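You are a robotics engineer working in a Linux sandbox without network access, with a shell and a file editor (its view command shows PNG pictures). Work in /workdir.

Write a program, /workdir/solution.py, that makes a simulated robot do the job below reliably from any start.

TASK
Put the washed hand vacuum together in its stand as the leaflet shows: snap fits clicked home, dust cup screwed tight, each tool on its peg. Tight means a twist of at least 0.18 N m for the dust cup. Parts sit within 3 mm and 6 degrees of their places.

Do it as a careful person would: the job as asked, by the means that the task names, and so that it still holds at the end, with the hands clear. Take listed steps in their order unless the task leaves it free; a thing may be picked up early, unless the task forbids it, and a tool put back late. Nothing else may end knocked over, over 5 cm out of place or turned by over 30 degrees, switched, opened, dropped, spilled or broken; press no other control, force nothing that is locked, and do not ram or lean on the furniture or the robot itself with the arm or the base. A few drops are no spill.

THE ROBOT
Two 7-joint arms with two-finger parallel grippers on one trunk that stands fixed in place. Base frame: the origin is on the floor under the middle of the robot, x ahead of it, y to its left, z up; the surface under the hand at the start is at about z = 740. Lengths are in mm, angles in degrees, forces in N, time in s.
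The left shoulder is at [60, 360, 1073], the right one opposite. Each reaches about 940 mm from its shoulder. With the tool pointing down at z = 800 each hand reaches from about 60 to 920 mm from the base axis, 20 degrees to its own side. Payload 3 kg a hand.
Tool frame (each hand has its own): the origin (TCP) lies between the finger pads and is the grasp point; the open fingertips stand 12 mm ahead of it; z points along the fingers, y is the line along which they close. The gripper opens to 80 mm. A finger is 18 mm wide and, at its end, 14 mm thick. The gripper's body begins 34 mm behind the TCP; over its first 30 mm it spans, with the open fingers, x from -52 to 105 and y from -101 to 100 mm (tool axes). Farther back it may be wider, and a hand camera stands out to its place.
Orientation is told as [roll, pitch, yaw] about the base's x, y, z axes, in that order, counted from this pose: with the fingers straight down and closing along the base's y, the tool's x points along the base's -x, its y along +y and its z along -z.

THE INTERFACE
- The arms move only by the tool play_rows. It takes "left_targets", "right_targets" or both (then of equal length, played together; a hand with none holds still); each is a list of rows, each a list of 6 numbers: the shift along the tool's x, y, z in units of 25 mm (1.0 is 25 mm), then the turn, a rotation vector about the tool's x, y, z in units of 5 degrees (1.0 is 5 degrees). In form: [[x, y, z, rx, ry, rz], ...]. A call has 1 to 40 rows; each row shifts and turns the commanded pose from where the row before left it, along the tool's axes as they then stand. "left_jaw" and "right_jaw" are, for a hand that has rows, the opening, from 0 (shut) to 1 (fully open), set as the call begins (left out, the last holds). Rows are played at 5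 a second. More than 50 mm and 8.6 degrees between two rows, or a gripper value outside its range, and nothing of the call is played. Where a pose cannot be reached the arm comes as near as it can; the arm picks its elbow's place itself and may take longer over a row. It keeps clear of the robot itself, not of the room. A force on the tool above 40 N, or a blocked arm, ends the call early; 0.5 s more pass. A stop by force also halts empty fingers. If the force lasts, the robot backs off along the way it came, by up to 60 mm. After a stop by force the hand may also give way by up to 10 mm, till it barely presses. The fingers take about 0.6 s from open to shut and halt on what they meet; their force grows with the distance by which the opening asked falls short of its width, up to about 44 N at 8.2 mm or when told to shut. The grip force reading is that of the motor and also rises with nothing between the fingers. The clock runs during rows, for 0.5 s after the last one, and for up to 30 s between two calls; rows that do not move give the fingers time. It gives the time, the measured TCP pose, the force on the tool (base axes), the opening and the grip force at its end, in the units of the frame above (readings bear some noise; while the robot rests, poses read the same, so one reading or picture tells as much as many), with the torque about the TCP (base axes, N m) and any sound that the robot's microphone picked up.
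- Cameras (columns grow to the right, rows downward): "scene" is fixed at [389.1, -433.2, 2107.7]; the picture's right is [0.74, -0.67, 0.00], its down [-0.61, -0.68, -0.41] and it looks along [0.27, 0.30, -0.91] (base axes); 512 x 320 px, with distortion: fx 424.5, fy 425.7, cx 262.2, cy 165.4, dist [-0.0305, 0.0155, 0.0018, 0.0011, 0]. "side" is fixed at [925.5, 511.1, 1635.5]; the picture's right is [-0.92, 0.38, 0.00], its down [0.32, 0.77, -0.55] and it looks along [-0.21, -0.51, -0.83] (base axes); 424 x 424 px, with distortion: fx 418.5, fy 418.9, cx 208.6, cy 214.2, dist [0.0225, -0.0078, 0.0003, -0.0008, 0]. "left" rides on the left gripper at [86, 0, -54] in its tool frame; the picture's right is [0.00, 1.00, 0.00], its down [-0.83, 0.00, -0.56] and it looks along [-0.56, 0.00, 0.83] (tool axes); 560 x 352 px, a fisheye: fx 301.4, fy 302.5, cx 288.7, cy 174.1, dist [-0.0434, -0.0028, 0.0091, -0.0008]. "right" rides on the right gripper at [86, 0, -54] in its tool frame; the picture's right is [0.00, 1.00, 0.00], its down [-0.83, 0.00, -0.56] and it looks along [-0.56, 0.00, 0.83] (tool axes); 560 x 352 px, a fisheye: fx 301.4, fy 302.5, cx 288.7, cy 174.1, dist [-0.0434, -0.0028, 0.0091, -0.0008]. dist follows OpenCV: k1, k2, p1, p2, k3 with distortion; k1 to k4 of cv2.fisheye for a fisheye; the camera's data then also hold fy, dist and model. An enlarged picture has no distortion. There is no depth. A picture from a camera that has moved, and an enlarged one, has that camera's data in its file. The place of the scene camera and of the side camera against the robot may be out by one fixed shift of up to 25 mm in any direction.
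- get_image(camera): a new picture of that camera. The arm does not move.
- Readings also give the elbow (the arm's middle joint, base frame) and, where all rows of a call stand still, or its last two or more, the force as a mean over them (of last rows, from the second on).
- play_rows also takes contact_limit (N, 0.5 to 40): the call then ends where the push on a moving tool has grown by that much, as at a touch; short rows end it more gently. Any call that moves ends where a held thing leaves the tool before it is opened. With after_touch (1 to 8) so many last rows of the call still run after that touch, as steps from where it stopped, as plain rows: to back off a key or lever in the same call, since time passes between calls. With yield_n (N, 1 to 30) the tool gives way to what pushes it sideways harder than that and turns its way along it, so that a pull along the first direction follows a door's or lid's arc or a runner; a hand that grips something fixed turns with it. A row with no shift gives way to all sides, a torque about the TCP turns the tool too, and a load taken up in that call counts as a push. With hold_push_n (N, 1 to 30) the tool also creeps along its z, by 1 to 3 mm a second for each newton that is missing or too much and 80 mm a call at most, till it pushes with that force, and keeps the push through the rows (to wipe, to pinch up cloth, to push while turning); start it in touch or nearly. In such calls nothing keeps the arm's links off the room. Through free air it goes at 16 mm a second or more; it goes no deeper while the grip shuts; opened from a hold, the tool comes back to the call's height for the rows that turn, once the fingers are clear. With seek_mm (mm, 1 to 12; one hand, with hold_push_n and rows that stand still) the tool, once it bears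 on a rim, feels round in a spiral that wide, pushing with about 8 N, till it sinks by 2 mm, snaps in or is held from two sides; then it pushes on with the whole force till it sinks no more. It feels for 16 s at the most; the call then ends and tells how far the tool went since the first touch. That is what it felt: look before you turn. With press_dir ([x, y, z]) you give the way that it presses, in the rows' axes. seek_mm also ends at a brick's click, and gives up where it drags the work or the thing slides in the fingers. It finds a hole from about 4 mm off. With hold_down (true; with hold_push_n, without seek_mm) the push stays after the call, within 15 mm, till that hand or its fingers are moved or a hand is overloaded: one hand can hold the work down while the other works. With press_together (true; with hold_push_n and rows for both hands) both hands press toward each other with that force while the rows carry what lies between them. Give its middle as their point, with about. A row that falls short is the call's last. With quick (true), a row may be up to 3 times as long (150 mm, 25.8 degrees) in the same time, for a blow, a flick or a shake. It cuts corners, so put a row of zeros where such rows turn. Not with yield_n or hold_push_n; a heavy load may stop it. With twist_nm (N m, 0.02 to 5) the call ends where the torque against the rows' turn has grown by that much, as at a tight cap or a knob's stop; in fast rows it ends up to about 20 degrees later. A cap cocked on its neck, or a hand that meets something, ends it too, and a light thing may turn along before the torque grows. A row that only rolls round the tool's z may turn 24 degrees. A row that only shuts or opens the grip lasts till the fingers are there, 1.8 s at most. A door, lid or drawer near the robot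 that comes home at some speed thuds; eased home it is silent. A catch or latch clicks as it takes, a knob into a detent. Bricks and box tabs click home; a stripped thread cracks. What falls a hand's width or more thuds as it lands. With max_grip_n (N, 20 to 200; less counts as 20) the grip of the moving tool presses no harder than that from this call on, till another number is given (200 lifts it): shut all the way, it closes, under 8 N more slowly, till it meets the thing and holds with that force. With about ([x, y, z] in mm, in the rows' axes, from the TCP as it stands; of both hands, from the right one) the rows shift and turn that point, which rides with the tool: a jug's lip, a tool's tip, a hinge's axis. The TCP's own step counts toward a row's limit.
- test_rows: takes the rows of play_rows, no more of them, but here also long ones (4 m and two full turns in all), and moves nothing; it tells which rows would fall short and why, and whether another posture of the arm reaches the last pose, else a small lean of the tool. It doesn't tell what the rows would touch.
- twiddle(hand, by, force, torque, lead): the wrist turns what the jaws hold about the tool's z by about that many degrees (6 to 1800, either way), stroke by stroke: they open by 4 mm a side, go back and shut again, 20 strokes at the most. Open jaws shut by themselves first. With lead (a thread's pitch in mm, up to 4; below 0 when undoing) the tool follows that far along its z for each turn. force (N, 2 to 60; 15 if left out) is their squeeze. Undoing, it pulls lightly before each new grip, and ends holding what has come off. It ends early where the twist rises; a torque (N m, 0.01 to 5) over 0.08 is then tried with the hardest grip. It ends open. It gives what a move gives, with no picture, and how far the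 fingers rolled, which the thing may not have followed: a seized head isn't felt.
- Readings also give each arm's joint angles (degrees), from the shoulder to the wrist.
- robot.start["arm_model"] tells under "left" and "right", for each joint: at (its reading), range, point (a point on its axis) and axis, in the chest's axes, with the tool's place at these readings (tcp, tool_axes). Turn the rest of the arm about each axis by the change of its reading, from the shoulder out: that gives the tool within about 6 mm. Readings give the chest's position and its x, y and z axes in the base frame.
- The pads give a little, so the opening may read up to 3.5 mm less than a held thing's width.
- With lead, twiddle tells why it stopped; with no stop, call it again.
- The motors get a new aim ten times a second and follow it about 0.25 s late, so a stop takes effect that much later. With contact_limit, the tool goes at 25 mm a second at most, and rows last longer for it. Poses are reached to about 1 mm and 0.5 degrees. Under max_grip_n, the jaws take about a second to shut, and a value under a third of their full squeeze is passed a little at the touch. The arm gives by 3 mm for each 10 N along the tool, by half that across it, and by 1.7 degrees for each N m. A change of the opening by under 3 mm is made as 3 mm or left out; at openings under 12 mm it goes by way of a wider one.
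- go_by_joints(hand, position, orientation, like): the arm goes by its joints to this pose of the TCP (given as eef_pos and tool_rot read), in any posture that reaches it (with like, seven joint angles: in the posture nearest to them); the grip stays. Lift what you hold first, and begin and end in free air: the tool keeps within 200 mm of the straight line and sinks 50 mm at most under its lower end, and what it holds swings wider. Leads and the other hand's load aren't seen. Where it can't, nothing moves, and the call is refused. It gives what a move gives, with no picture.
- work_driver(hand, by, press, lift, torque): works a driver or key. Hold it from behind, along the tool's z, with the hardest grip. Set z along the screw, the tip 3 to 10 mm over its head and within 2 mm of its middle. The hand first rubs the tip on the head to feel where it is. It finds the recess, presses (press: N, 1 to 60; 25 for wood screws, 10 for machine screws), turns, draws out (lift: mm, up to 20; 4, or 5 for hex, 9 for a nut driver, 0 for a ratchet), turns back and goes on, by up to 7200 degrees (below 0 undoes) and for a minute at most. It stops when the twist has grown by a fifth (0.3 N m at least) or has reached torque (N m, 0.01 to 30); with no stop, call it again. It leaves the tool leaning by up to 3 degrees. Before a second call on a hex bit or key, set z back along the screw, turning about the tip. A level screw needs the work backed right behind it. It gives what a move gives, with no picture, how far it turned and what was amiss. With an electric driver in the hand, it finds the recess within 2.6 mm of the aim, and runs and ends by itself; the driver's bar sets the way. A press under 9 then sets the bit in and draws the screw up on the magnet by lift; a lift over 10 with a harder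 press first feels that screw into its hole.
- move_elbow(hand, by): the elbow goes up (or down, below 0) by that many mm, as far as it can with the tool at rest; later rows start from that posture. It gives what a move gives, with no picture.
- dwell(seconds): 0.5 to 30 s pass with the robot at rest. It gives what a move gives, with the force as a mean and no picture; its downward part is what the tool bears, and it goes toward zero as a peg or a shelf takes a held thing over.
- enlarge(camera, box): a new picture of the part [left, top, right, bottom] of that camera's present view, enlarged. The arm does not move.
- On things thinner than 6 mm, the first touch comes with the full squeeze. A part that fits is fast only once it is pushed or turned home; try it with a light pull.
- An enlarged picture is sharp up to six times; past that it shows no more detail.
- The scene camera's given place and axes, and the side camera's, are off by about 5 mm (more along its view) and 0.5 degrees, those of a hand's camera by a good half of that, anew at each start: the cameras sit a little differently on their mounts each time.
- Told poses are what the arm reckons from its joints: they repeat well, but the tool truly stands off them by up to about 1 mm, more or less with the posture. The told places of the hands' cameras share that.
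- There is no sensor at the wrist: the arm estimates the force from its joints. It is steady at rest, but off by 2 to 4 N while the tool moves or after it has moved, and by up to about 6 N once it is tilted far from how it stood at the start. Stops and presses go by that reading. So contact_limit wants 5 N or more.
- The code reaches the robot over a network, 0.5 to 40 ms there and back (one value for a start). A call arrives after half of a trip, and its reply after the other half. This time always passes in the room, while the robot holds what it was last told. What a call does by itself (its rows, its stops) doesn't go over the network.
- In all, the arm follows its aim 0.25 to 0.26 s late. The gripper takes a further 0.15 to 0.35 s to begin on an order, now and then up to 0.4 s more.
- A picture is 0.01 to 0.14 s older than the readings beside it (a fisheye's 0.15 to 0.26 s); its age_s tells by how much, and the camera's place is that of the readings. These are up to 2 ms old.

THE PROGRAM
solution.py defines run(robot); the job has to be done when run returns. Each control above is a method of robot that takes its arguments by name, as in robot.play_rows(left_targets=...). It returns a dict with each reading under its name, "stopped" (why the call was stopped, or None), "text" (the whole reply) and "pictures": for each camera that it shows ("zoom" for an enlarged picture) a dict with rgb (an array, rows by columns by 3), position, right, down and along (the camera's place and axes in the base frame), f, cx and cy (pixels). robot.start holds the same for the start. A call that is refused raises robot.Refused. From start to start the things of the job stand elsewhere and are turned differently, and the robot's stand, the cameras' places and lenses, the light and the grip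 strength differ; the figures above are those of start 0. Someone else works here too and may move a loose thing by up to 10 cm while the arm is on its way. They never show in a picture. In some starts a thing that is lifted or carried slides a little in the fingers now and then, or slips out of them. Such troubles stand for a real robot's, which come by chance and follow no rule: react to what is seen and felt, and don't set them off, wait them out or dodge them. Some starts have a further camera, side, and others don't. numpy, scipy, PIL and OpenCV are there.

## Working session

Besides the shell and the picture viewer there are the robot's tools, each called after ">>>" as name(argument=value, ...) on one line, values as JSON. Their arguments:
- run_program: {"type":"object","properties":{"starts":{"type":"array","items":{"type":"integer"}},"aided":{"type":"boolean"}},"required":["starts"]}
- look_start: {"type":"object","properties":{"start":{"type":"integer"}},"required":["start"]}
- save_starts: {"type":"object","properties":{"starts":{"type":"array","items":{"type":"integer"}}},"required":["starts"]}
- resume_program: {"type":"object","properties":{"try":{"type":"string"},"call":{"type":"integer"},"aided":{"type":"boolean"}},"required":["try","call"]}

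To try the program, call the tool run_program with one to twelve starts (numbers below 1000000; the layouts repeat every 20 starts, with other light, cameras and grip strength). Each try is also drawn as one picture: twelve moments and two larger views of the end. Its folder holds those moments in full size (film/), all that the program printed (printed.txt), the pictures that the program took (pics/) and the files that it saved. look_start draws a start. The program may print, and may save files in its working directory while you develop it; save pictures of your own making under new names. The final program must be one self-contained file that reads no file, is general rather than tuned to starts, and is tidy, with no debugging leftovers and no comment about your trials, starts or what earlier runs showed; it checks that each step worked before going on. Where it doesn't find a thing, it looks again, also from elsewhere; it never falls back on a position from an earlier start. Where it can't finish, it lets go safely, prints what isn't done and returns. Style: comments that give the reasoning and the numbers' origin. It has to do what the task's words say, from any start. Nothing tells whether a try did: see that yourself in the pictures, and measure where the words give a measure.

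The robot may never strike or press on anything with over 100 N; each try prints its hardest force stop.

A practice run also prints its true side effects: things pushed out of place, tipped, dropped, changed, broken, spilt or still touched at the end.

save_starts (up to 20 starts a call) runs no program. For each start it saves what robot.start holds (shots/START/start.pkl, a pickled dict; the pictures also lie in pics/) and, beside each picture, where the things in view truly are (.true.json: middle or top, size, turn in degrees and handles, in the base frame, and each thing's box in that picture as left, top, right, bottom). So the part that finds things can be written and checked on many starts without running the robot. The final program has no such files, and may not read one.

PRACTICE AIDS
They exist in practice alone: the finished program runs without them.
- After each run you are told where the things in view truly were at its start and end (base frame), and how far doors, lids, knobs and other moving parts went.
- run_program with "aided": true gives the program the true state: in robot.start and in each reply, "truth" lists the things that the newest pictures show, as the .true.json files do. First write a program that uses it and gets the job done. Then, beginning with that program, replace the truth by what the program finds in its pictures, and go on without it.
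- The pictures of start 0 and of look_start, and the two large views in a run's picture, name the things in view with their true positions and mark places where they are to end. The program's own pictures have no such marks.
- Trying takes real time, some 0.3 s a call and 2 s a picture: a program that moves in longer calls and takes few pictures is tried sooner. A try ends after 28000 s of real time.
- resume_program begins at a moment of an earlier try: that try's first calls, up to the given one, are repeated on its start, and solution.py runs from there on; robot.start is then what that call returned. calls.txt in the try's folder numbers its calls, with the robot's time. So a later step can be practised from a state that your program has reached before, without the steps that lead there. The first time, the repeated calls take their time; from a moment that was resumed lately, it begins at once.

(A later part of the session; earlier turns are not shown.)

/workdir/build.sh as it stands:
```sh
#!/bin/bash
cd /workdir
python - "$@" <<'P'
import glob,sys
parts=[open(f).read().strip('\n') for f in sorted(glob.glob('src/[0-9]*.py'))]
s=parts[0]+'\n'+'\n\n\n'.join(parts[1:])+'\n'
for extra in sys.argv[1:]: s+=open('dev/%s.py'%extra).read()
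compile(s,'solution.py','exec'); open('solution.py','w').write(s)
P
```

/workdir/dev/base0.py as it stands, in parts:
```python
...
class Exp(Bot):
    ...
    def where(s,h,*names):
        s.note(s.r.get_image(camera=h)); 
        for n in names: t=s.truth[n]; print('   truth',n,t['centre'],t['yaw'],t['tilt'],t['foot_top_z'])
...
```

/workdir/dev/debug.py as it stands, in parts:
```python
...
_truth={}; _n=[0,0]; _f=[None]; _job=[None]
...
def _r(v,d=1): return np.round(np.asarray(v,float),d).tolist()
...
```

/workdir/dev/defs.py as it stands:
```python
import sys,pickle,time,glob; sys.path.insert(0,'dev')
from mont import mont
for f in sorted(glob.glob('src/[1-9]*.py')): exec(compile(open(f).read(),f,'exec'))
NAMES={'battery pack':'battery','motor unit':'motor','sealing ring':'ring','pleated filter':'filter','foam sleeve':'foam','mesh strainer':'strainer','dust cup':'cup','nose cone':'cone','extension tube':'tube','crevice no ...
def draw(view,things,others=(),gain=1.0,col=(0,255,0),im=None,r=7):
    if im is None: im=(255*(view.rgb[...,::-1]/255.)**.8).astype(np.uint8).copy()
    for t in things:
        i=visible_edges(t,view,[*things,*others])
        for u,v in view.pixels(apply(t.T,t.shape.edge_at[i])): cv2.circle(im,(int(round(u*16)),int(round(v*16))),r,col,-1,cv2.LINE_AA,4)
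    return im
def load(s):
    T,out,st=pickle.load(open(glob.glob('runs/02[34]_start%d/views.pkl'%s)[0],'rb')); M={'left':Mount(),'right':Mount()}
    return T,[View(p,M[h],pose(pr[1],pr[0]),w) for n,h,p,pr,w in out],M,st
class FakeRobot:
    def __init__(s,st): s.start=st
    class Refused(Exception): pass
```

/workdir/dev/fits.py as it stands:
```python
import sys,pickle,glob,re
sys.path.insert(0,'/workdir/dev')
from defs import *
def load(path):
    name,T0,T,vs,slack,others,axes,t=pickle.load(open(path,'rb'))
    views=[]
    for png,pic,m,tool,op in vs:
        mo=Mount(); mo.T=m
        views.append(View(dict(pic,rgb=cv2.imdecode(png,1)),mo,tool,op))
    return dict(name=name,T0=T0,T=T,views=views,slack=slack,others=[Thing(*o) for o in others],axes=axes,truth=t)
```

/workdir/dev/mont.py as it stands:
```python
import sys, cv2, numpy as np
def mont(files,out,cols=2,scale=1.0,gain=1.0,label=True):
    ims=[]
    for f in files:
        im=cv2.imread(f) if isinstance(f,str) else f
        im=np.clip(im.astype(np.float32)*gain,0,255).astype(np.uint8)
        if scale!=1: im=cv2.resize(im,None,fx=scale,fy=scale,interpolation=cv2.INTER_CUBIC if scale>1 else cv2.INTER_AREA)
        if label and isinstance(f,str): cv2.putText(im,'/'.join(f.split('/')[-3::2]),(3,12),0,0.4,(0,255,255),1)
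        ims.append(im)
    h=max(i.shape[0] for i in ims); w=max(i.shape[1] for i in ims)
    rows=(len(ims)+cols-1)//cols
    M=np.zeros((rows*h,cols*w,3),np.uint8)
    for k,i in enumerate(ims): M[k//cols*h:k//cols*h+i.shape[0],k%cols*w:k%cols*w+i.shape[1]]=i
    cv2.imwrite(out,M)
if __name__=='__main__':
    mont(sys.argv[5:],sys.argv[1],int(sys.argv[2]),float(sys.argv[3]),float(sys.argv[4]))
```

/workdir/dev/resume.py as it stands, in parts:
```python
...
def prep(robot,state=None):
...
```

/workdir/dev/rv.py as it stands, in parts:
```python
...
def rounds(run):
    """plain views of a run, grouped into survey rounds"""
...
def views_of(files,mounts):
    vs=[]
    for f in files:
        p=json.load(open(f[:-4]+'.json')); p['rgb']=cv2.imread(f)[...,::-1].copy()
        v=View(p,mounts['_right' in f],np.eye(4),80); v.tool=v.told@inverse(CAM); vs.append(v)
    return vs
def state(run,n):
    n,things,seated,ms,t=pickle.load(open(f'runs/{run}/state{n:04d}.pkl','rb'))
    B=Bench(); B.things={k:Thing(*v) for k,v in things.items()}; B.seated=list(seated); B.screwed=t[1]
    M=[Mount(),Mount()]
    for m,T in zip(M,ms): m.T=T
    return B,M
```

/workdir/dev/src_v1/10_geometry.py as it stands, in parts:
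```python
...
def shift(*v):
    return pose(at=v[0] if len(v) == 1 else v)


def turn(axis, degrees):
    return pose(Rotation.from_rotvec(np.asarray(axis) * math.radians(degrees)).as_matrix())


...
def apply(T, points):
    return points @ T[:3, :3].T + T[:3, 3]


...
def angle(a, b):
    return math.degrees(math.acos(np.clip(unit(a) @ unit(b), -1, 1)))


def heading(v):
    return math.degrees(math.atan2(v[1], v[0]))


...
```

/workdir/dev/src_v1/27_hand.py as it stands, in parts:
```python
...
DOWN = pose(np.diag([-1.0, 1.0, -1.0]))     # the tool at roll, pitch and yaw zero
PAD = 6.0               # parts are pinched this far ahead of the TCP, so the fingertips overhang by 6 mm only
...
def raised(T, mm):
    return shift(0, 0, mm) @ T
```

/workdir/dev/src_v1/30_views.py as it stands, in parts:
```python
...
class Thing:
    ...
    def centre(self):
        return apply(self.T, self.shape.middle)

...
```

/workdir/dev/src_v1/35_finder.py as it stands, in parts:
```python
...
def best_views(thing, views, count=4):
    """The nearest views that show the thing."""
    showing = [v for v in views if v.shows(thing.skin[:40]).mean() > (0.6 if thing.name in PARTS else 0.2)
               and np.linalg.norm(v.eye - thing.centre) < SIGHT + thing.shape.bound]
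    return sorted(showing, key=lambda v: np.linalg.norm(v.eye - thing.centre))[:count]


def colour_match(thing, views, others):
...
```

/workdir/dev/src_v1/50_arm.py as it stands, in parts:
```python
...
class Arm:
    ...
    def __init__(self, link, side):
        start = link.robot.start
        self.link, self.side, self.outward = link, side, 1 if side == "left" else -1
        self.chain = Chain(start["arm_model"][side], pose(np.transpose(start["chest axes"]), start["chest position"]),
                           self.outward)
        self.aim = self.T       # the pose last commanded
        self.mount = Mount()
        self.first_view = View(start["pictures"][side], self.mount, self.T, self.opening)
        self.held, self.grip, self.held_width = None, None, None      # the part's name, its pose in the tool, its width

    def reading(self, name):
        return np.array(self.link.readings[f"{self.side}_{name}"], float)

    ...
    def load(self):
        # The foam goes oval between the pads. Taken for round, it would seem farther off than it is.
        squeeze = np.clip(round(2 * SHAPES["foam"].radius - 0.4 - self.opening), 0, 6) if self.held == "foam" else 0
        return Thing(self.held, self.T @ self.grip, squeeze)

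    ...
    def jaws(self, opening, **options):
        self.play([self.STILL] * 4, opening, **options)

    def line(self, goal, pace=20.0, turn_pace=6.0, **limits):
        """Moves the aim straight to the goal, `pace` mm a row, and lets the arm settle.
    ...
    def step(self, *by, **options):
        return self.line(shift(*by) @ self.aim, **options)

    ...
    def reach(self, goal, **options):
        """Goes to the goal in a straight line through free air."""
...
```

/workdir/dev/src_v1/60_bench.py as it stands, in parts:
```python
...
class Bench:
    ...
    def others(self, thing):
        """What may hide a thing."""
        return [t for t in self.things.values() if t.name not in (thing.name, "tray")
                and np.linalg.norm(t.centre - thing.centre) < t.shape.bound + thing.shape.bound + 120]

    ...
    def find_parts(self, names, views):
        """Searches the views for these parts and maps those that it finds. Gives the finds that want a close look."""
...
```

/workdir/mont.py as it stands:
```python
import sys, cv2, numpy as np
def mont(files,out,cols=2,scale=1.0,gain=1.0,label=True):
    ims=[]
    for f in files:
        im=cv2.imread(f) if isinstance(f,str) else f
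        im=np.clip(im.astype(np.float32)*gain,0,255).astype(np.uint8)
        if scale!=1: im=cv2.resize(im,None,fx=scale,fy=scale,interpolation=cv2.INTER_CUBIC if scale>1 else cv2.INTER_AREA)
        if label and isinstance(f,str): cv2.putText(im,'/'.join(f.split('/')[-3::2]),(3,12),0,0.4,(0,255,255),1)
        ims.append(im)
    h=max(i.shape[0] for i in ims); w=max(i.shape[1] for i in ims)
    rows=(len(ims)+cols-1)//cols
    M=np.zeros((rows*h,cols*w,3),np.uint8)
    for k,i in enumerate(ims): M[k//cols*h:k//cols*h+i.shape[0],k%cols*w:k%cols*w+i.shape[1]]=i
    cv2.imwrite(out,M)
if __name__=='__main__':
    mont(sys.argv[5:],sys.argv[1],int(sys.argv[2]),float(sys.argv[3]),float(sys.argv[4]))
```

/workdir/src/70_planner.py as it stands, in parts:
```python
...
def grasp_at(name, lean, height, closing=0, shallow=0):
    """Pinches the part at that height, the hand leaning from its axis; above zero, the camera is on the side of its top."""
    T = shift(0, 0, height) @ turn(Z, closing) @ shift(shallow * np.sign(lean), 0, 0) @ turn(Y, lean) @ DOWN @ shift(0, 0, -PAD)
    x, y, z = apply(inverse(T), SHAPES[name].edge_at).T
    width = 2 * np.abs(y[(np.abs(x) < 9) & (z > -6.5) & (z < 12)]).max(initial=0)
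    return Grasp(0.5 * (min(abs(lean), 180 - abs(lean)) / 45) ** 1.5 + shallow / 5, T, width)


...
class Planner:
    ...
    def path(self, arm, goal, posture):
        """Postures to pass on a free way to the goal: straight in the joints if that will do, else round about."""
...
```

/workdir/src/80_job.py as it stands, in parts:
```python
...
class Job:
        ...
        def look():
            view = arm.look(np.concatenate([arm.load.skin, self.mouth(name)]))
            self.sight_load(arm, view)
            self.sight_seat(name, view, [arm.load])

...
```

>>> resume_program(try="050_start2013", call=536, aided=true)

```text
start 2013: the program ran to its end; ended at 902 s after 49 calls; force stops 0; side effects: none; picture: runs/051_start2013/film.png
truly, at the start (base frame, mm): battery pack middle [615.0, 385.0, 780.0], turned -27.0 degrees; sealing ring middle [684.0, 247.0, 760.0], turned -106.0 degrees; foam sleeve middle [795.0, 254.0, 764.0], turned -27.0 degrees; mesh strainer middle [622.0, 288.0, 768.0], turned 153.0 degrees; extension tube middle [727.0, -218.0, 796.0], turned -8.0 degrees; crevice nozzle middle [742.0, -342.0, 788.0], turned -110.0 degrees; dusting brush middle [655.0, -287.0, 772.0], turned -73.0 degrees; mattress nozzle middle [620.0, -233.0, 775.0], turned -97.0 degrees; motor unit middle [702.0, 345.0, 770.0], turned -49.0 degrees; pleated filter middle [777.0, 187.0, 758.0], turned -177.0 degrees; dust cup middle [836.0, -281.0, 770.0], turned 162.0 degrees; nose cone middle [682.0, -361.0, 765.0], turned -96.0 degrees; nozzle tray middle [730.0, -310.0, 745.0], turned -90.0 degrees; vacuum stand middle [728.0, -30.0, 763.0], turned -90.0 degrees; vacuum parts tray middle [697.0, 296.0, 751.0], turned -106.0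 degrees; vacuum leaflet middle [984.0, -27.0, 873.0], turned -90.0 degrees
truly, at the end (base frame, mm): battery pack middle [728.0, 65.0, 794.0], turned -57.0 degrees; sealing ring middle [729.0, 283.0, 748.0], turned 150.0 degrees; foam sleeve middle [796.0, 254.0, 764.0], turned -27.0 degrees; mesh strainer middle [623.0, 288.0, 768.0], turned 153.0 degrees; extension tube middle [727.0, -218.0, 796.0], turned -8.0 degrees; crevice nozzle middle [742.0, -342.0, 788.0], turned -110.0 degrees; dusting brush middle [655.0, -287.0, 772.0], turned -73.0 degrees; mattress nozzle middle [620.0, -233.0, 775.0], turned -97.0 degrees; motor unit middle [728.0, 65.0, 859.0], turned 168.0 degrees; pleated filter middle [777.0, 189.0, 759.0], turned 119.0 degrees; dust cup middle [836.0, -281.0, 770.0], turned 162.0 degrees; nose cone middle [682.0, -361.0, 765.0], turned -96.0 degrees; vacuum parts tray middle [697.0, 295.0, 751.0], turned -106.0 degrees; vacuum stand middle [728.0, -30.0, 763.0], turned -90.0 degrees; vacuum leaflet middle [984.0, -27.0, 873.0], turned -90.0 degrees
start [728.9, 283.3, 760.3] [-0.6, 0.3, 1.0] 59.0 0.1 [728.0, 282.0, 748.0] [49.0, 49.0, 5.0]
759.8 760.3 [-0.6, 0.4, 0.9]
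759.3 759.3 [-0.5, 0.4, 0.9]
758.8 759.3 [-0.5, 0.5, 0.9]
758.3 758.6 [-0.6, 0.7, 1.0]
757.8 758.6 [-0.6, 0.8, 1.0]
757.3 758.1 [-0.4, 0.6, 2.3]
756.8 758.1 [-0.3, 0.6, 2.5]
756.3 758.1 [-0.7, 0.7, 3.6]
755.8 757.6 [-1.8, 0.7, 5.7]
floor [728.6, 283.2, 757.8] [-0.9, 0.7, 1.5] 59.0 0.1 [728.0, 282.0, 748.0] [49.0, 49.0, 5.0]
w48 [728.6, 283.2, 757.8] [-0.5, 0.4, 0.7] 47.9 0.0 [728.0, 284.0, 748.0] [49.0, 49.0, 5.0]
None
up48 [729.0, 283.3, 766.3] [-1.3, 0.4, -3.1] 47.9 0.0 [728.0, 284.0, 748.0] [49.0, 49.0, 5.0]
w47 [728.5, 283.4, 758.6] [-0.4, 0.2, 0.9] 47.1 0.2 [728.0, 283.0, 748.0] [49.0, 49.0, 5.0]
None
up47 [728.6, 283.1, 766.2] [0.1, 1.2, -1.9] 47.3 0.9 [728.0, 283.0, 756.0] [49.0, 49.0, 5.0]
w46 [728.6, 283.1, 758.6] [-0.5, 0.6, 0.7] 46.2 0.5 [728.0, 283.0, 749.0] [49.0, 49.0, 5.0]
None
up46 [728.6, 283.0, 766.1] [0.2, 0.7, -1.3] 46.2 0.1 [728.0, 283.0, 748.0] [49.0, 49.0, 5.0]
w44 [728.4, 283.3, 763.1] [1.0, 0.1, 0.5] 44.0 0.1 [729.0, 283.0, 748.0] [49.0, 49.0, 5.0]
None
up44 [728.3, 283.1, 766.1] [0.7, 0.0, -1.9] 44.0 0.1 [729.0, 283.0, 748.0] [49.0, 49.0, 5.0]
w40 [728.2, 283.1, 763.0] [1.0, 0.1, 0.4] 40.1 0.0 [729.0, 283.0, 748.0] [49.0, 49.0, 5.0]
None
up40 [728.2, 283.4, 766.3] [1.5, -0.2, -0.6] 40.1 0.0 [729.0, 283.0, 748.0] [49.0, 49.0, 5.0]
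```

```bash
cd /workdir; python dev/mont.py v/a.jpg 4 0.5 1.0 runs/051_start2013/e*.jpg; python -c "
import cv2;print(cv2.imread('v/a.jpg').shape)"
```

```text
(840, 1120, 3)
```

View /workdir/v/a.jpg

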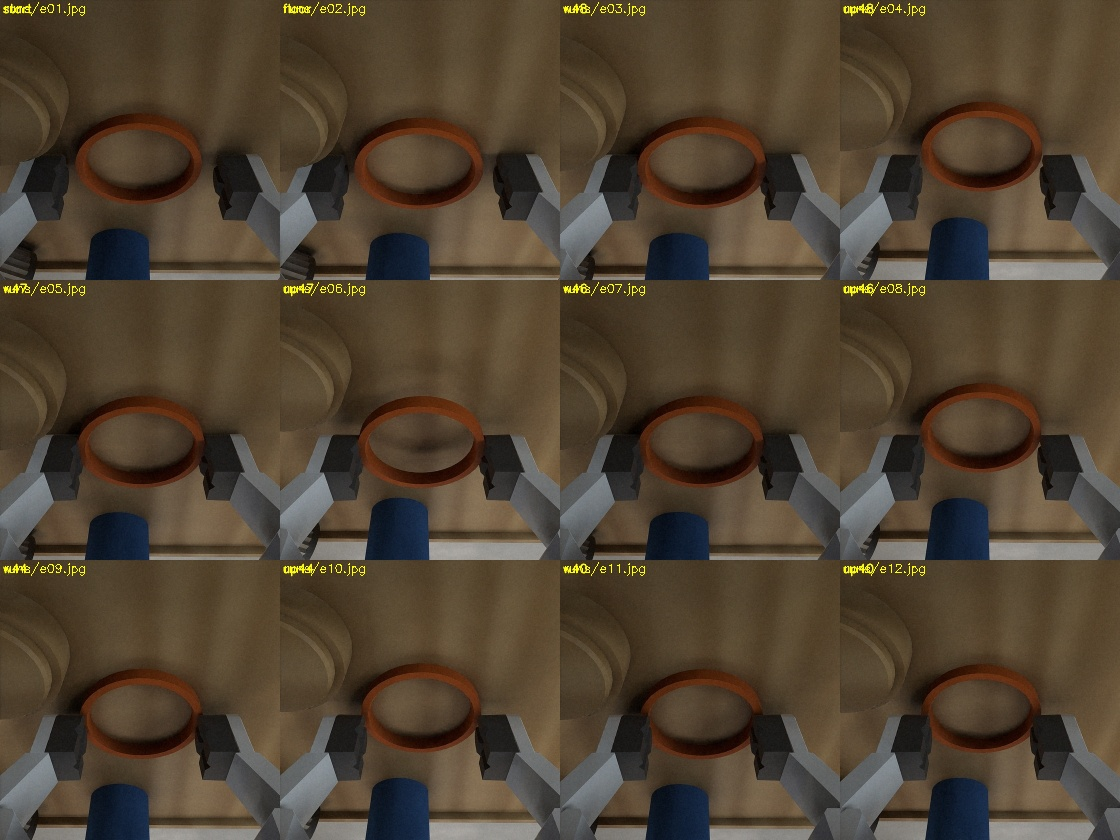

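```bash
cd /workdir; export OMP_NUM_THREADS=1 OPENBLAS_NUM_THREADS=1
cat > dev/exp.py <<'E'

def run(robot):
    job=prep(robot,'050_start2013/state0528.pkl'); arm=job.arms[0]
    k=[0]
    def pic(tag):
        v=arm.look(apply(arm.T,np.array([[x,y,12.] for x in(-30,30) for y in(-20,55)]))); k[0]+=1
        im=v.rgb[...,::-1].copy(); cv2.putText(im,tag,(5,55),0,1.2,(0,255,255),2); cv2.imwrite('e%02d.jpg'%k[0],im)
        print(tag,_r(arm.T[:3,3]),_r(arm.force),arm.opening,arm.reading('grip_force'),_truth.get('ring',{}).get('centre'),_truth.get('ring',{}).get('tilt'))
    arm.step(0,0,30); arm.jaws(14)
    yaw=heading((arm.T@DOWN)[:3,0]); arm.look()
    for lean,gap in ((0,0.5),(0,1.8),(0,3),(30,0.5),(30,1.8),(-40,0.5),(-40,2.5)):
        c=np.array(_truth['ring']['centre']); c[2]=746
        x,_,z=apply(turn(Y,abs(lean)),np.array([9,0,PAD-12]))
        g=shift(0,-22.8,0)@grasp_at('ring',lean,gap-z,0,2-x).T
        T=shift(c)@turn(Z,yaw)@g
        arm.reach(raised(T,20)); print(arm.line(T,pace=4,contact_limit=8))
        arm.jaws(0,max_grip_n=20); print('  shut',_r(arm.force),arm.opening,arm.reading('grip_force'))
        print(arm.step(0,0,15,pace=2)); pic('lean %d gap %.1f'%(lean,gap))
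        arm.line(T,pace=3,contact_limit=8); arm.jaws(14); arm.step(0,0,20); arm.look()
E
./build.sh debug resume exp
```

```text
(no output)
```

>>> resume_program(try="050_start2013", call=536, aided=true)

```text
start 2013: the program crashed; ended at 920 s after 51 calls; force stops 1, the hardest at 47 N; side effects: vac mesh is still touched; picture: runs/052_start2013/film.png
truly, at the start (base frame, mm): battery pack middle [615.0, 385.0, 780.0], turned -27.0 degrees; sealing ring middle [684.0, 247.0, 760.0], turned -106.0 degrees; foam sleeve middle [795.0, 254.0, 764.0], turned -27.0 degrees; mesh strainer middle [622.0, 288.0, 768.0], turned 153.0 degrees; extension tube middle [727.0, -218.0, 796.0], turned -8.0 degrees; crevice nozzle middle [742.0, -342.0, 788.0], turned -110.0 degrees; dusting brush middle [655.0, -287.0, 772.0], turned -73.0 degrees; mattress nozzle middle [620.0, -233.0, 775.0], turned -97.0 degrees; motor unit middle [702.0, 345.0, 770.0], turned -49.0 degrees; pleated filter middle [777.0, 187.0, 758.0], turned -177.0 degrees; dust cup middle [836.0, -281.0, 770.0], turned 162.0 degrees; nose cone middle [682.0, -361.0, 765.0], turned -96.0 degrees; nozzle tray middle [730.0, -310.0, 745.0], turned -90.0 degrees; vacuum stand middle [728.0, -30.0, 763.0], turned -90.0 degrees; vacuum parts tray middle [697.0, 296.0, 751.0], turned -106.0 degrees; vacuum leaflet middle [984.0, -27.0, 873.0], turned -90.0 degrees
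truly, at the end (base frame, mm): battery pack middle [728.0, 65.0, 794.0], turned -57.0 degrees; sealing ring middle [728.0, 278.0, 748.0], turned 147.0 degrees; foam sleeve middle [799.0, 254.0, 764.0], turned -27.0 degrees; mesh strainer middle [620.0, 291.0, 768.0], turned 154.0 degrees; extension tube middle [727.0, -218.0, 796.0], turned -8.0 degrees; crevice nozzle middle [742.0, -342.0, 788.0], turned -110.0 degrees; dusting brush middle [655.0, -287.0, 772.0], turned -73.0 degrees; mattress nozzle middle [620.0, -233.0, 775.0], turned -97.0 degrees; motor unit middle [728.0, 65.0, 859.0], turned 168.0 degrees; pleated filter middle [777.0, 189.0, 759.0], turned 119.0 degrees; dust cup middle [836.0, -281.0, 770.0], turned 162.0 degrees; nose cone middle [682.0, -361.0, 765.0], turned -96.0 degrees; vacuum parts tray middle [697.0, 296.0, 751.0], turned -106.0 degrees; vacuum stand middle [728.0, -30.0, 763.0], turned -90.0 degrees; vacuum leaflet middle [984.0, -27.0, 873.0], turned -90.0 degrees
None
  shut [1.5, -0.4, -0.1] 3.7 22.8
None
lean 0 gap 0.5 [721.4, 259.8, 774.0] [1.0, -0.3, -2.0] 3.7 22.2 [727.0, 281.0, 764.0] 180
None
  shut [1.1, 0.4, 1.5] 3.6 22.6
None
lean 0 gap 1.8 [721.6, 258.5, 775.8] [1.2, 1.4, -2.3] 3.6 22.8 [727.0, 279.0, 764.0] 180
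None
  shut [1.9, 1.2, 0.8] 3.6 22.8
None
lean 0 gap 3.0 [721.6, 256.8, 776.5] [1.2, 0.6, -2.6] 3.6 22.8 [728.0, 278.0, 764.0] 180
stopped in row 6 (left hand): the force on the tool changed by as much as was asked; the commanded pose now lies on the row's line, as far along as the tool got
  shut [-0.6, 1.5, -1.5] 0.0 32.9
None
lean 30 gap 0.5 [723.1, 255.2, 780.8] [-0.8, 0.8, -2.2] 0.0 32.2 [728.0, 278.0, 748.0] 180
stopped in row 7 (left hand): the force on the tool changed by as much as was asked; the commanded pose now lies on the row's line, as far along as the tool got
  shut [0.0, 2.7, -0.8] 0.0 25.7
None
lean 30 gap 1.8 [723.4, 255.1, 779.9] [-0.4, 0.9, -3.0] 0.0 25.5 [728.0, 278.0, 748.0] 180
Traceback (most recent call last):
  File "solution.py", line 2202, in run
    arm.reach(raised(T,20)); print(arm.line(T,pace=4,contact_limit=8))
    ~~~~~~~~~^^^^^^^^^^^^^^
  File "solution.py", line 988, in reach
    if max(apart(self.aim, goal)) > 0.05 and self.must_go_on(self.line(goal, **options)):
                                             ~~~~~~~~~~~~~~~^^^^^^^^^^^^^^^^^^^^^^^^^^^^
  File "solution.py", line 979, in must_go_on
    raise Trouble(f"the {self.side} arm was {stopped}")
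<run_path>.Trouble: the left arm was stopped in row 13 (left hand): the force on the tool passed its limit at 47 N (the readings are from after the stop); the commanded pose is now the measured one
```

```bash
cd /workdir; python dev/mont.py v/a.jpg 4 0.5 1.3 runs/052_start2013/e*.jpg
```

```text
(no output)
```

View /workdir/v/a.jpg

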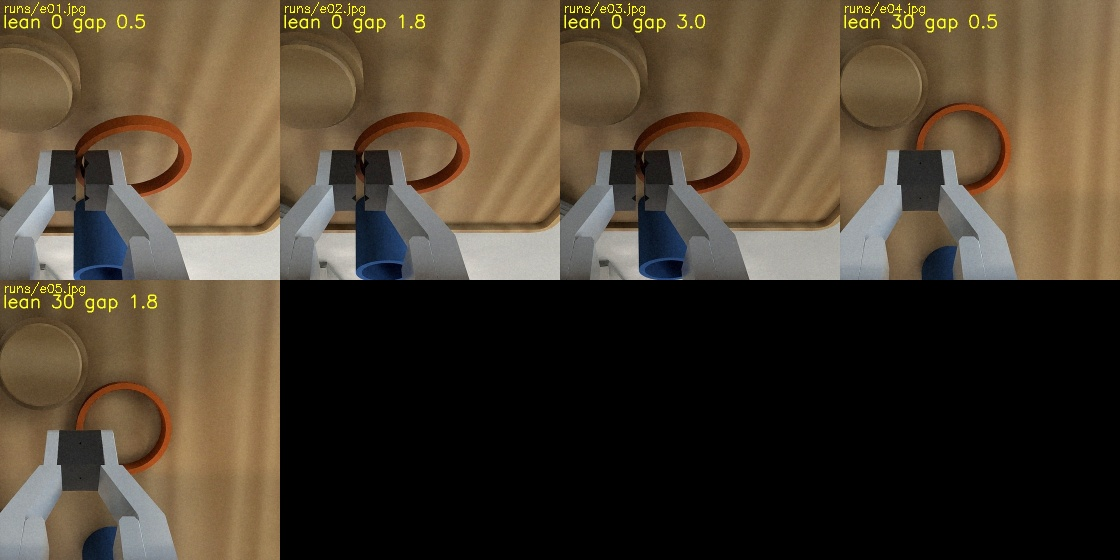

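```bash
cd /workdir; for s in 1001 1002 1003 1004 1005 1006 1007 1008 1009; do python - runs/045_start$s/log.txt <<'E'
import sys,os
if not os.path.exists(sys.argv[1]): sys.exit()
E
done; ls runs/045_start1001; for f in runs/04[0-4]_*/log.txt runs/050_*/log.txt; do python - $f <<'E'
import sys
L=open(sys.argv[1]).read().split('\n')
try: i=next(k for k,l in enumerate(L) if l.startswith('>> take ring'))
except StopIteration: sys.exit()
out=[]
for l in L[i+1:]:
    if l.startswith(('>> secure','!!','##')): break
    if ' w ' in l and (' play ' in l or ' go_b ' in l):
        w,f=l.split(' w ')[1].split()[:2]
        if float(w)<52: out.append(('' if ' n4 ' in l else '^')+w+'/'+f)
print(sys.argv[1][5:20],' '.join(out)[:200])
E
done
```

```text
calls.txt
film
film.png
pics
printed.txt
solution.py
040_start201/lo 49.0/0.9 ^49.0/0.1 ^49.0/0.6 ^49.0/0.7 ^49.0/0.3 ^49.0/0.6 49.0/0.5 ^49.0/0.9 49.0/0.4 ^49.0/0.6
040_start222/lo 48.6/1.5 48.6/0.0 48.6/0.3 48.6/0.0 48.6/0.1 48.6/3.2 48.6/0.5 ^48.6/0.8 ^48.6/0.7 ^48.6/0.8 ^48.6/0.2 48.6/0.6 ^48.6/0.0 48.6/0.8 ^48.6/1.0
040_start245/lo 48.5/0.0 48.5/0.1 48.5/0.0 48.5/0.0 48.5/0.1 47.5/0.4 ^47.5/0.9 ^47.5/0.3 ^47.5/0.1 ^47.5/0.2 47.5/0.0 ^47.5/0.0 47.5/0.2 ^47.5/0.3
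040_start266/lo 49.0/0.2 49.0/0.2 49.0/0.0 48.6/2.9 49.0/0.5 ^49.0/0.7 ^49.0/0.5 ^49.0/0.2 ^49.0/0.3 49.0/1.1 ^49.0/0.3 49.0/0.3 ^49.0/0.6
040_start287/lo 49.0/0.5 ^49.0/0.5 ^49.0/0.9 ^49.0/0.3 ^49.0/0.5 49.0/1.0 ^49.0/0.7 49.0/0.7 ^49.0/1.0
040_start308/lo 49.0/0.0 49.0/0.1 48.0/0.0 48.0/0.1 48.0/0.0 48.0/0.1 48.0/0.1 47.4/0.9 ^47.4/1.3 ^47.4/1.1 ^47.4/1.2 ^47.4/1.3 ^47.4/1.5 47.4/1.3 ^47.4/1.6 47.4/1.6 ^47.4/0.8
040_start330/lo 49.0/0.0 49.0/0.1 49.0/0.0 47.9/0.1 47.9/0.0 47.9/0.0 47.9/0.1 47.9/0.1 47.3/1.6 47.3/0.4 ^47.3/0.0 ^47.3/0.0 ^47.3/0.4 ^47.3/0.3 47.3/0.0 ^47.3/0.3 47.3/0.3 ^47.3/0.4
040_start43/log 49.0/0.0 49.0/0.1 47.9/0.7 ^47.9/0.6 ^47.9/0.7 ^47.9/0.4 ^47.9/0.1 ^47.9/0.3 47.9/0.3 ^47.9/0.3 47.9/0.4 ^47.9/0.2
040_start56/log 48.8/0.1 48.8/0.0 48.8/0.0 48.8/0.0 48.4/2.6 48.4/0.3 48.4/0.1 48.0/3.4 48.4/0.7 ^48.4/0.3 ^48.4/0.6 ^48.4/0.7 ^48.4/0.6 48.4/0.7 ^48.4/0.4 48.4/1.1 ^48.4/0.9
040_start59/log 48.8/0.1 48.8/0.0 48.8/0.0 47.7/0.0 47.7/0.1 47.7/0.1 47.7/0.0 47.7/0.0 47.4/1.4 ^47.4/1.0 ^47.4/1.6 ^47.4/1.5 ^47.4/1.4 47.4/1.5 ^47.4/1.4 47.4/2.2 ^47.4/1.5
042_start412/lo 49.1/0.1 49.1/0.1 48.1/0.0 48.1/0.0 48.1/0.1 48.1/0.0 47.3/0.8 ^47.3/0.2 ^47.3/0.4 ^47.3/0.4 ^47.3/0.2 47.3/0.7 ^47.3/0.4 47.3/0.9 ^47.3/0.7
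042_start433/lo 49.2/0.1 48.8/2.1 48.8/0.1 48.8/0.3 48.8/3.1 48.8/0.7 ^48.8/0.3 ^48.8/0.5 0.0/24.5
042_start454/lo 49.3/0.2 48.6/0.6 ^48.6/1.1 ^48.6/0.7 ^48.6/1.2 ^48.6/0.8 48.6/0.8 ^48.6/0.8 48.6/0.8 ^48.6/1.4
042_start461/lo 48.8/0.6 ^48.8/0.3 ^48.8/0.1 ^48.8/0.3 ^48.8/0.1 ^48.8/0.5 48.8/0.3 ^48.8/0.5 48.8/0.7 ^48.8/0.5
042_start483/lo 49.0/0.0 49.0/0.0 48.0/0.0 48.0/0.0 48.2/0.1 48.2/0.0 48.2/0.1 47.5/1.6 47.7/0.3 47.7/0.0 46.7/28.7 47.7/0.5 ^47.7/0.1 ^47.7/0.1
042_start505/lo 48.4/0.0 48.4/0.1 48.4/0.1 48.4/0.1 48.4/0.1 47.5/0.8 ^47.5/0.6 ^47.5/0.1 ^47.5/0.1 ^47.5/0.2 47.5/0.2 ^47.5/0.1 47.5/0.2 ^47.5/0.0
042_start557/lo 48.2/0.0 48.2/0.0 48.2/0.1 48.2/0.0 48.2/0.1 47.9/2.2 48.0/0.4 ^48.0/0.1 ^48.0/0.0 ^48.0/0.8 ^48.0/0.5 48.0/0.1 ^48.0/0.3 48.0/0.4 ^48.0/0.2
043_start529/lo 48.8/0.3 48.8/0.0 48.8/0.0 48.6/2.5 48.6/0.3 48.6/2.9 48.6/0.6 ^48.6/0.5 ^48.6/0.7 ^48.6/0.8 ^48.6/0.7 48.6/0.5 ^48.6/0.5 48.6/0.9 ^48.6/0.4
050_start2000/l 49.2/0.0 49.2/0.0 48.4/0.6 ^48.4/1.5 ^48.4/1.1 ^48.4/1.1 ^48.4/0.4 ^48.4/1.2 ^48.4/0.8 0.0/21.9
050_start2006/l 48.9/0.0 48.9/0.0 48.9/0.0 48.3/1.5 48.3/0.2 48.3/0.8 ^48.3/0.1 ^48.3/0.2 ^48.3/0.3 ^48.3/0.6 48.3/0.0 ^48.3/0.1 48.3/0.1 ^48.3/0.1
050_start2007/l 48.7/0.1 48.7/0.1 48.7/0.0 47.8/0.1 47.8/0.0 47.8/0.1 47.8/0.0 47.8/0.0 47.5/1.1 ^47.5/1.6 ^47.5/1.6 ^47.5/1.9 ^47.5/1.1 ^47.5/1.8 51.4/0.0 51.4/0.1 0.0/20.9
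050_start2010/l 49.0/0.7 ^49.0/1.0 ^49.0/1.0 ^49.0/1.0 ^49.0/0.7 ^49.0/1.1 0.0/22.5
050_start2013/l 48.8/2.3 49.0/0.7 ^49.0/0.7 ^49.0/0.8 ^49.0/0.4 ^49.0/0.4 ^49.0/0.8 ^49.0/0.1 0.0/9.8
050_start2016/l 49.1/0.0 48.3/0.9 ^48.3/0.2 ^48.3/0.2 ^48.3/0.4 ^48.3/0.5 ^48.3/0.0 0.0/32.2
050_start2018/l 49.3/0.1 48.6/0.5 ^48.6/1.1 ^48.6/1.2 ^48.6/1.0 ^48.6/1.1 ^48.6/1.5 0.0/25.7
```

```bash
cd /workdir; export OMP_NUM_THREADS=1 OPENBLAS_NUM_THREADS=1; grep -n -A400 "CHAOS drop ring" runs/050_start2000/log.txt | grep -v " go_b \| play " | cut -c1-170 | head -50; ls runs/050_start2000/pics | tail -60 | tr '\n' ' '; ls dev
```

```text
311:## CHAOS drop ring [797.1, 88.1, 959.0]
312-!! TROUBLE in install the ring slipped out of the fingers
313->> recover cpu 94
321->> survey cpu 94
359->> search cpu 103
360->> secure ring cpu 119
369-   fit 47 ring share 0.52 at [777.8, 64.0, 870.0] tilt 2.8 moved [-0.8, 0.2, -4.5] 2.8 deg | truth [824.0, 134.0, 742.0] 180 err [-46.2, -70.0, 128.0]
370-   fit 48 ring share 0.28 at [780.7, 63.0, 875.8] tilt 8.6 moved [2.0, -0.9, -13.8] 8.8 deg | truth [824.0, 134.0, 742.0] 180 err [-43.3, -71.0, 133.8]
374-   fit 49 ring share 0.35 at [778.4, 64.1, 874.5] tilt 0.3 moved [-0.2, 0.3, -0.1] 0.3 deg | truth [824.0, 134.0, 742.0] 180 err [-45.6, -69.9, 132.5]
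375-   fit 50 ring share 0.29 at [778.5, 63.9, 887.7] tilt 1.3 moved [-0.2, 0.1, -1.9] 1.3 deg | truth [824.0, 134.0, 742.0] 180 err [-45.5, -70.1, 145.7]
376->> check_seated cpu 120
377->> search cpu 120
418->> search cpu 130
419-   map stand [777.4, -31.1, 762.1] 0 [-0.6, -1.1, -0.9]
420-   map first tray [754.7, 270.2, 745.0] 0
421-   map second tray [750.6, -329.1, 745.0] 0
422-   map leaflet [1005.8, -6.5, 869.3] 60
423-   map filter [830.2, 265.5, 759.2] 92 [0.2, -0.5, 0.2]
424-   map foam [666.1, 311.8, 764.2] 0 [0.1, -0.2, 0.2]
425-   map strainer [663.6, 198.8, 767.7] 0 [-0.4, -1.2, -0.3]
426-   map cone [651.8, -301.2, 765.4] 0 [-0.2, 0.8, 0.4]
427-   map brush [716.7, -255.2, 771.9] 0 [-0.3, 0.8, -0.1]
428-   map mattress [891.2, -447.3, 768.8] 0 [0.2, 0.7, -0.2]
429-   map crevice [784.8, -317.8, 788.4] 1 [-0.2, 1.2, 0.4]
430-   map tube [818.8, -247.7, 796.3] 0 [-0.2, 1.3, 0.3]
431-   map cup [845.2, -307.1, 771.3] 89 [-0.8, -0.1, 0.3]
432-   map boss [761.1, 220.8, 754.2] 0
433-   map battery [778.4, 63.5, 793.1] 0 [0.4, -1.5, -0.9]
434-   map motor [778.7, 63.8, 858.1] 0 [0.7, -1.2, -0.9]
435->> install ring cpu 165
436-!! TROUBLE in install the ring isn't to be seen
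437->> recover cpu 165
443->> survey cpu 165
482->> search cpu 174
483->> secure ring cpu 190
491-   fit 51 ring share 0.74 at [783.3, 55.2, 859.7] tilt 7.7 moved [4.7, -8.6, -14.9] 7.7 deg | truth [824.0, 134.0, 742.0] 180 err [-40.7, -78.8, 117.7]
492-   fit 52 ring share 0.19 at [778.5, 63.6, 887.5] tilt 1.1 moved [-0.2, -0.2, -2.1] 1.1 deg | truth [824.0, 134.0, 742.0] 180 err [-45.5, -70.4, 145.5]
496-   fit 53 ring share 0.53 at [778.9, 63.5, 870.6] tilt 0.5 moved [0.2, -0.3, -3.9] 0.5 deg | truth [824.0, 134.0, 742.0] 180 err [-45.1, -70.5, 128.6]
497-   fit 54 ring share 0.30 at [778.8, 64.1, 887.3] tilt 1.8 moved [0.2, 0.3, -2.3] 1.8 deg | truth [824.0, 134.0, 742.0] 180 err [-45.2, -69.9, 145.3]
498->> check_seated cpu 191
499->> search cpu 191
540->> search cpu 201
541-   map stand [777.4, -31.1, 762.1] 0 [-0.6, -1.1, -0.9]
542-   map first tray [754.7, 270.3, 745.0] 0
543-   map second tray [750.7, -328.9, 745.0] 0
544-   map leaflet [1005.9, -6.6, 869.3] 60
545-   map filter [830.3, 265.5, 759.3] 92 [0.3, -0.5, 0.3]
546-   map foam [666.1, 311.9, 764.2] 1 [0.1, -0.1, 0.2]
547-   map strainer [663.6, 198.9, 767.3] 0 [-0.4, -1.1, -0.7]
548-   map cone [651.6, -301.1, 765.1] 0 [-0.4, 0.9, 0.1]
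551_right.json 551_right.png 555_right.json 555_right.png 566_left.json 566_left.png 569_left.json 569_left.png 573_left.json 573_left.png 577_left.json 577_left.png 580_left.json 580_left.png 584_left.json 584_left.png 592_right.json 592_right.png 595_right.json 595_right.png 599_right.json 599_right.png 604_right.json 604_right.png 607_right.json 607_right.png 611_right.json 611_right.png 619_zoom.json 619_zoom.png 624_zoom.json 624_zoom.png 630_left.json 630_left.png 634_left.json 634_left.png 637_left.json 637_left.png 640_left.json 640_left.png 644_left.json 644_left.png 647_left.json 647_left.png 650_left.json 650_left.png 658_right.json 658_right.png 663_right.json 663_right.png 666_right.json 666_right.png 669_right.json 669_right.png 673_right.json 673_right.png 676_right.json 676_right.png 679_right.json 679_right.png G.pkl
Ra.pkl
Rb.pkl
a.txt
b.txt
band.py
base0.py
chaos.py
chk.py
col.py
debug.py
defs.py
e1.py
e2.py
e3.py
e4.py
e5.py
e6.py
ed.py
ends.py
exp.py
final_v1.py
fits.py
map100.pkl
map101.pkl
map102.pkl
map103.pkl
map104.pkl
map105.pkl
map106.pkl
map107.pkl
map108.pkl
map109.pkl
map110.pkl
map111.pkl
map112.pkl
map113.pkl
map114.pkl
map115.pkl
map116.pkl
map117.pkl
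map118.pkl
map119.pkl
mc1.txt
mc2.txt
meas.py
meas2.py
meas3.py
meas4.py
meas5.py
mem.py
mont.py
outlines.py
p1.py
p2.py
p3.py
p4.py
p5.py
p6.py
p7.py
r1.py
refine.py
resume.py
rf.py
ringlog.py
rv.py
s1.py
s10.py
s11.py
s12.py
s13.py
s14.py
s15.py
s2.py
s3.py
s4.py
s5.py
s6.py
s7.py
s8.py
s9.py
scale.py
scale2.py
soft.py
sq.py
src_v1
stats.py
t_kin.py
tilts.py
tmpdefs.py
twin.py
v1.py
white.py
```

```bash
cd /workdir; export OMP_NUM_THREADS=1 OPENBLAS_NUM_THREADS=1; cat > dev/where.py <<'E'
# crops round a base-frame point from all plain hand pictures in a range of calls: where.py RUN lo hi x y z
import sys,glob,json,numpy as np,cv2,os
run,lo,hi=sys.argv[1],int(sys.argv[2]),int(sys.argv[3]); P=np.array(list(map(float,sys.argv[4:7])))
ims=[]
for f in sorted(glob.glob('runs/%s/pics/*.json'%run),key=lambda f:int(os.path.basename(f).split('_')[0])):
    n=int(os.path.basename(f).split('_')[0])
    if not lo<=n<=hi or 'zoom' in f or 'true' in f: continue
    j=json.load(open(f)); R=np.array([j['right'],j['down'],j['along']]); x,y,z=R@(P-j['position']); r=np.hypot(x,y); t=np.arctan2(r,z); k=j['dist']
    s=t*(1+k[0]*t**2+k[1]*t**4+k[2]*t**6+k[3]*t**8)/r; u,v=int(j['f']*x*s+j['cx']),int(j['f']*y*s+j['cy'])
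    if 0<u<560 and 0<v<352 and np.linalg.norm(P-j['position'])<520:
        im=cv2.copyMakeBorder(cv2.imread(f[:-4]+'png'),50,50,50,50,0)[v:v+100,u:u+100]; im=cv2.resize(im,(200,200))
        cv2.putText(im,'%d %.0f'%(n,np.linalg.norm(P-j['position'])),(3,15),0,.5,(0,255,255),1); ims.append(im)
while len(ims)%5: ims.append(0*ims[0])
cv2.imwrite('v/a.jpg',np.vstack([np.hstack(ims[i:i+5]) for i in range(0,len(ims),5)]))
E
python dev/where.py 050_start2000 440 570 824 134 742; sed -n 322,420p runs/050_start2000/log.txt | grep -c go_b
```

```text
53
```

View /workdir/v/a.jpg

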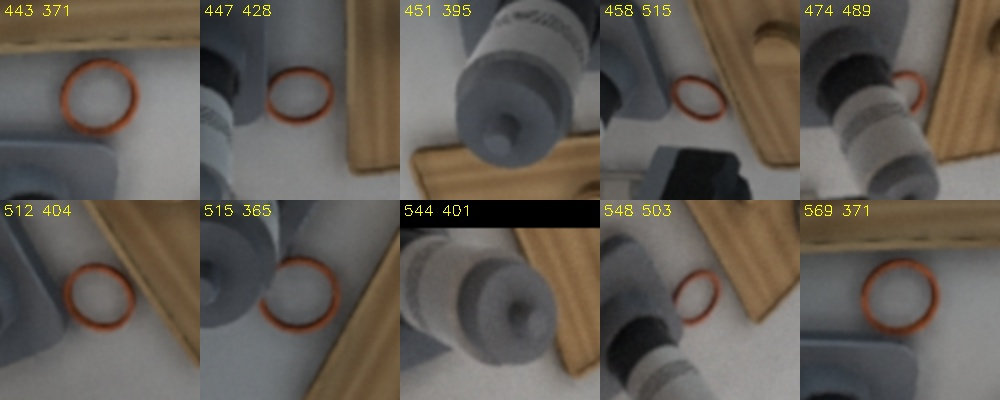

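```bash
cd /workdir; cat dev/rv.py; ls -t dev/s*.py | head -3; cat dev/s15.py | head -40
```

```text
import sys,json; sys.path.insert(0,'/workdir/dev')
from fits import *
def rounds(run):
    """plain views of a run, grouped into survey rounds"""
    fs=sorted((f for f in glob.glob(f'runs/{run}/pics/*.png') if re.search(r'_(left|right)\.png',f)),key=lambda f:int(f.split('/')[-1].split('_')[0]))
    st={s:json.load(open(f'runs/{run}/pics/000_{s}.json')) if glob.glob(f'runs/{run}/pics/000_{s}.json') else None for s in('left','right')}
    fs=[f for f in fs if '/000_' not in f]; out=[]; last='right'
    for f in fs:
        side='left' if '_left' in f else 'right'
        if side=='left' and last=='right': out.append([])
        out[-1].append(f); last=side
    return out
CAM=pose(np.array([[0,1,0],[-.83,0,-.56],[-.56,0,.83]]).T,(86,0,-54))
def views_of(files,mounts):
    vs=[]
    for f in files:
        p=json.load(open(f[:-4]+'.json')); p['rgb']=cv2.imread(f)[...,::-1].copy()
        v=View(p,mounts['_right' in f],np.eye(4),80); v.tool=v.told@inverse(CAM); vs.append(v)
    return vs
def state(run,n):
    n,things,seated,ms,t=pickle.load(open(f'runs/{run}/state{n:04d}.pkl','rb'))
    B=Bench(); B.things={k:Thing(*v) for k,v in things.items()}; B.seated=list(seated); B.screwed=t[1]
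    M=[Mount(),Mount()]
    for m,T in zip(M,ms): m.T=T
    return B,M
dev/stats.py
dev/sq.py
dev/soft.py
exec(open('dev/defs.py').read())
for s in map(int,sys.argv[1:]):
    T,V,M,st=load(s); t0=time.time(); B=Bench()
    rate=B.rate; LOG=[]
    def r2(t,*a):
        r=rate(t,*a)
        if t.name=='leaflet': LOG.append((round(float(r),2),(t.T[:2,3]-np.array(T['vacuum stand']['centre'][:2])).round().tolist(),round(heading(t.T[:3,0]))))
        return r
    B.rate=r2
    B.find_supports(V)
    print(s,round(time.time()-t0),list(B.things),sorted(LOG,reverse=True),flush=True)
```

```bash
cd /workdir; export OMP_NUM_THREADS=1 OPENBLAS_NUM_THREADS=1; head -8 dev/fits.py; ls runs/050_start2000/state*; cat > dev/r2.py <<'E'
exec(open('dev/rv.py').read())
run='050_start2000'; R=rounds(run); print([(r[0].split('/')[-1],len(r)) for r in R])
n=sorted(int(f[-8:-4]) for f in glob.glob(f'runs/{run}/state*.pkl'))[-1]
B,M=state(run,n); B.lost['ring']=np.array([797,88,959.]); B.begun=True
rate=B.rate
def r2(t,views,*a):
    c=t.centre; r=rate(t,views,*a); print('   ',c.round(),round(angle(t.axis,Z)),'->',t.centre.round(1),len(views),'rate %.2f col %.2f'%(r,colour_match(t,views,B.others(t)))); return r
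B.rate=r2
for V in (views_of(R[-2],M),views_of(R[-2]+R[-1],M)):
    print(len(V)); B.things.pop('ring',None)
    print(B.find_parts(['ring'],V), B.things.get('ring') and B.things['ring'].centre)
    t=Thing('ring',shift(824,134,740)); print('true'); B.rate(t,best_views(t,V))
E
./build.sh; python dev/r2.py
```

```text
import sys,pickle,glob,re
sys.path.insert(0,'/workdir/dev')
from defs import *
def load(path):
    name,T0,T,vs,slack,others,axes,t=pickle.load(open(path,'rb'))
    views=[]
    for png,pic,m,tool,op in vs:
        mo=Mount(); mo.T=m
runs/050_start2000/state0108.pkl
runs/050_start2000/state0131.pkl
runs/050_start2000/state0204.pkl
runs/050_start2000/state0241.pkl
runs/050_start2000/state0387.pkl
runs/050_start2000/state0508.pkl
runs/050_start2000/state0628.pkl
[('008_left.png', 12), ('173_left.png', 12), ('313_left.png', 12), ('379_left.png', 14), ('440_left.png', 12), ('505_left.png', 14), ('566_left.png', 12), ('630_left.png', 14)]
12
    [824. 134. 742.] 0 -> [823.  133.2 742.4] 3 rate 0.07 col 0.13
    [760. 222. 748.] 0 -> [761.9 223.6 748.7] 4 rate 0.02 col 0.09
    [828. 262. 760.] 0 -> [830.9 262.8 760.5] 2 rate 0.01 col 0.04
    [860. 326. 748.] 0 -> [859.3 325.  748.4] 2 rate 0.01 col 0.05
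    [852. 318. 760.] 0 -> [853.4 318.1 760.6] 2 rate 0.01 col 0.05
    [704. -38. 765.] 89 -> [704.8 -36.2 760.6] 4 rate 0.00 col 0.00
    [704. -22. 765.] 95 -> [704.5 -24.1 763.9] 4 rate 0.00 col 0.00
    [820. 290. 783.] 95 -> [817.1 291.4 782.7] 2 rate 0.01 col 0.04
    [820. 290. 783.] 85 -> [817.2 291.4 782.7] 2 rate 0.01 col 0.04
    [824. 278. 771.] 85 -> [823.3 278.  772.4] 2 rate 0.01 col 0.03
    [876. 262. 770.] 116 -> [876.  266.1 769.6] 2 rate 0.02 col 0.05
    [876. 246. 770.] 64 -> [878.4 244.9 769.2] 2 rate 0.02 col 0.04
    [868. 326. 770.] 65 -> [875.3 322.7 762.3] 2 rate 0.02 col 0.05
    [868. 322. 770.] 116 -> [872.6 319.4 768.7] 2 rate 0.02 col 0.04
    [828. 266. 758.] 22 -> [830.6 267.2 756.6] 2 rate 0.01 col 0.04
    [ 652. -302.  760.] 0 -> [ 651.5 -300.6  760. ] 4 rate 0.00 col 0.00
    [988. 594. 742.] 0 -> [988.  594.  742.5] 0 rate 0.00 col 0.00
    [ 812. -618.  742.] 0 -> [ 812.  -618.   742.5] 0 rate 0.00 col 0.00
    [812. 558. 742.] 0 -> [812.  558.  742.5] 0 rate 0.00 col 0.00
    [ 884. -618.  742.] 0 -> [ 884.  -618.   742.5] 0 rate 0.00 col 0.00
    [ 452. -622.  777.] 90 -> [ 452.  -622.   776.6] 0 rate 0.00 col 0.00
    [940. 566. 777.] 90 -> [940.  566.  776.6] 0 rate 0.00 col 0.00
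    [976. 566. 765.] 84 -> [973.2 570.7 763.9] 1 rate 0.00 col 0.00
    [932. 566. 777.] 90 -> [932.  566.  776.6] 0 rate 0.00 col 0.00
    [ 452. -626.  777.] 90 -> [ 452.  -626.   776.6] 0 rate 0.00 col 0.00
[] None
true
    [824. 134. 742.] 0 -> [823.  133.2 742.4] 3 rate 0.07 col 0.13
26
    [824. 134. 742.] 0 -> [823.  133.  742.3] 4 rate 0.11 col 0.19
    [760. 222. 748.] 0 -> [760.8 223.1 748.6] 4 rate 0.02 col 0.09
    [828. 262. 760.] 0 -> [830.9 262.1 760.4] 4 rate 0.01 col 0.05
    [876. 190. 748.] 0 -> [872.  192.1 748.5] 4 rate 0.01 col 0.05
    [860. 326. 748.] 0 -> [859.5 325.7 748.4] 3 rate 0.01 col 0.04
    [704. -34. 765.] 86 -> [704.2 -32.8 761.6] 4 rate 0.00 col 0.00
    [704. -22. 765.] 95 -> [704.5 -24.1 763.9] 4 rate 0.00 col 0.00
    [824. 282. 783.] 89 -> [825.4 281.4 779.4] 4 rate 0.01 col 0.04
    [704. -42. 777.] 92 -> [705.3 -40.6 771.8] 4 rate 0.00 col 0.00
    [836. 282. 771.] 87 -> [837.6 281.4 774.4] 4 rate 0.01 col 0.04
    [876. 246. 770.] 117 -> [874.7 251.6 774.3] 4 rate 0.02 col 0.05
    [876. 246. 770.] 63 -> [875.1 249.8 774. ] 4 rate 0.02 col 0.05
    [828. 266. 758.] 159 -> [831.4 266.9 753. ] 4 rate 0.01 col 0.04
    [828. 266. 758.] 22 -> [831.7 266.7 753.1] 4 rate 0.01 col 0.03
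    [868. 254. 782.] 117 -> [870.5 258.4 780.2] 4 rate 0.02 col 0.05
    [ 652. -302.  760.] 0 -> [ 651.5 -300.6  760. ] 4 rate 0.00 col 0.00
    [ 740. -762.  742.] 0 -> [ 740.  -762.   742.5] 0 rate 0.00 col 0.00
    [740. 682. 742.] 0 -> [740.  682.  742.5] 0 rate 0.00 col 0.00
    [812. 786. 742.] 0 -> [812.  786.  742.5] 0 rate 0.00 col 0.00
    [452. 678. 742.] 0 -> [452.  678.  742.5] 0 rate 0.00 col 0.00
    [948. 718. 777.] 90 -> [945.3 719.  776.1] 1 rate 0.00 col 0.00
    [948. 718. 777.] 90 -> [945.3 719.  776.1] 1 rate 0.00 col 0.00
    [956. 654. 765.] 85 -> [958.8 656.1 765.6] 1 rate 0.00 col 0.00
    [956. 654. 765.] 95 -> [958.6 656.1 765.6] 1 rate 0.00 col 0.00
    [952. 690. 765.] 90 -> [953.3 689.4 763.8] 1 rate 0.00 col 0.00
[] None
true
    [824. 134. 742.] 0 -> [823.  133.  742.3] 4 rate 0.11 col 0.19
```

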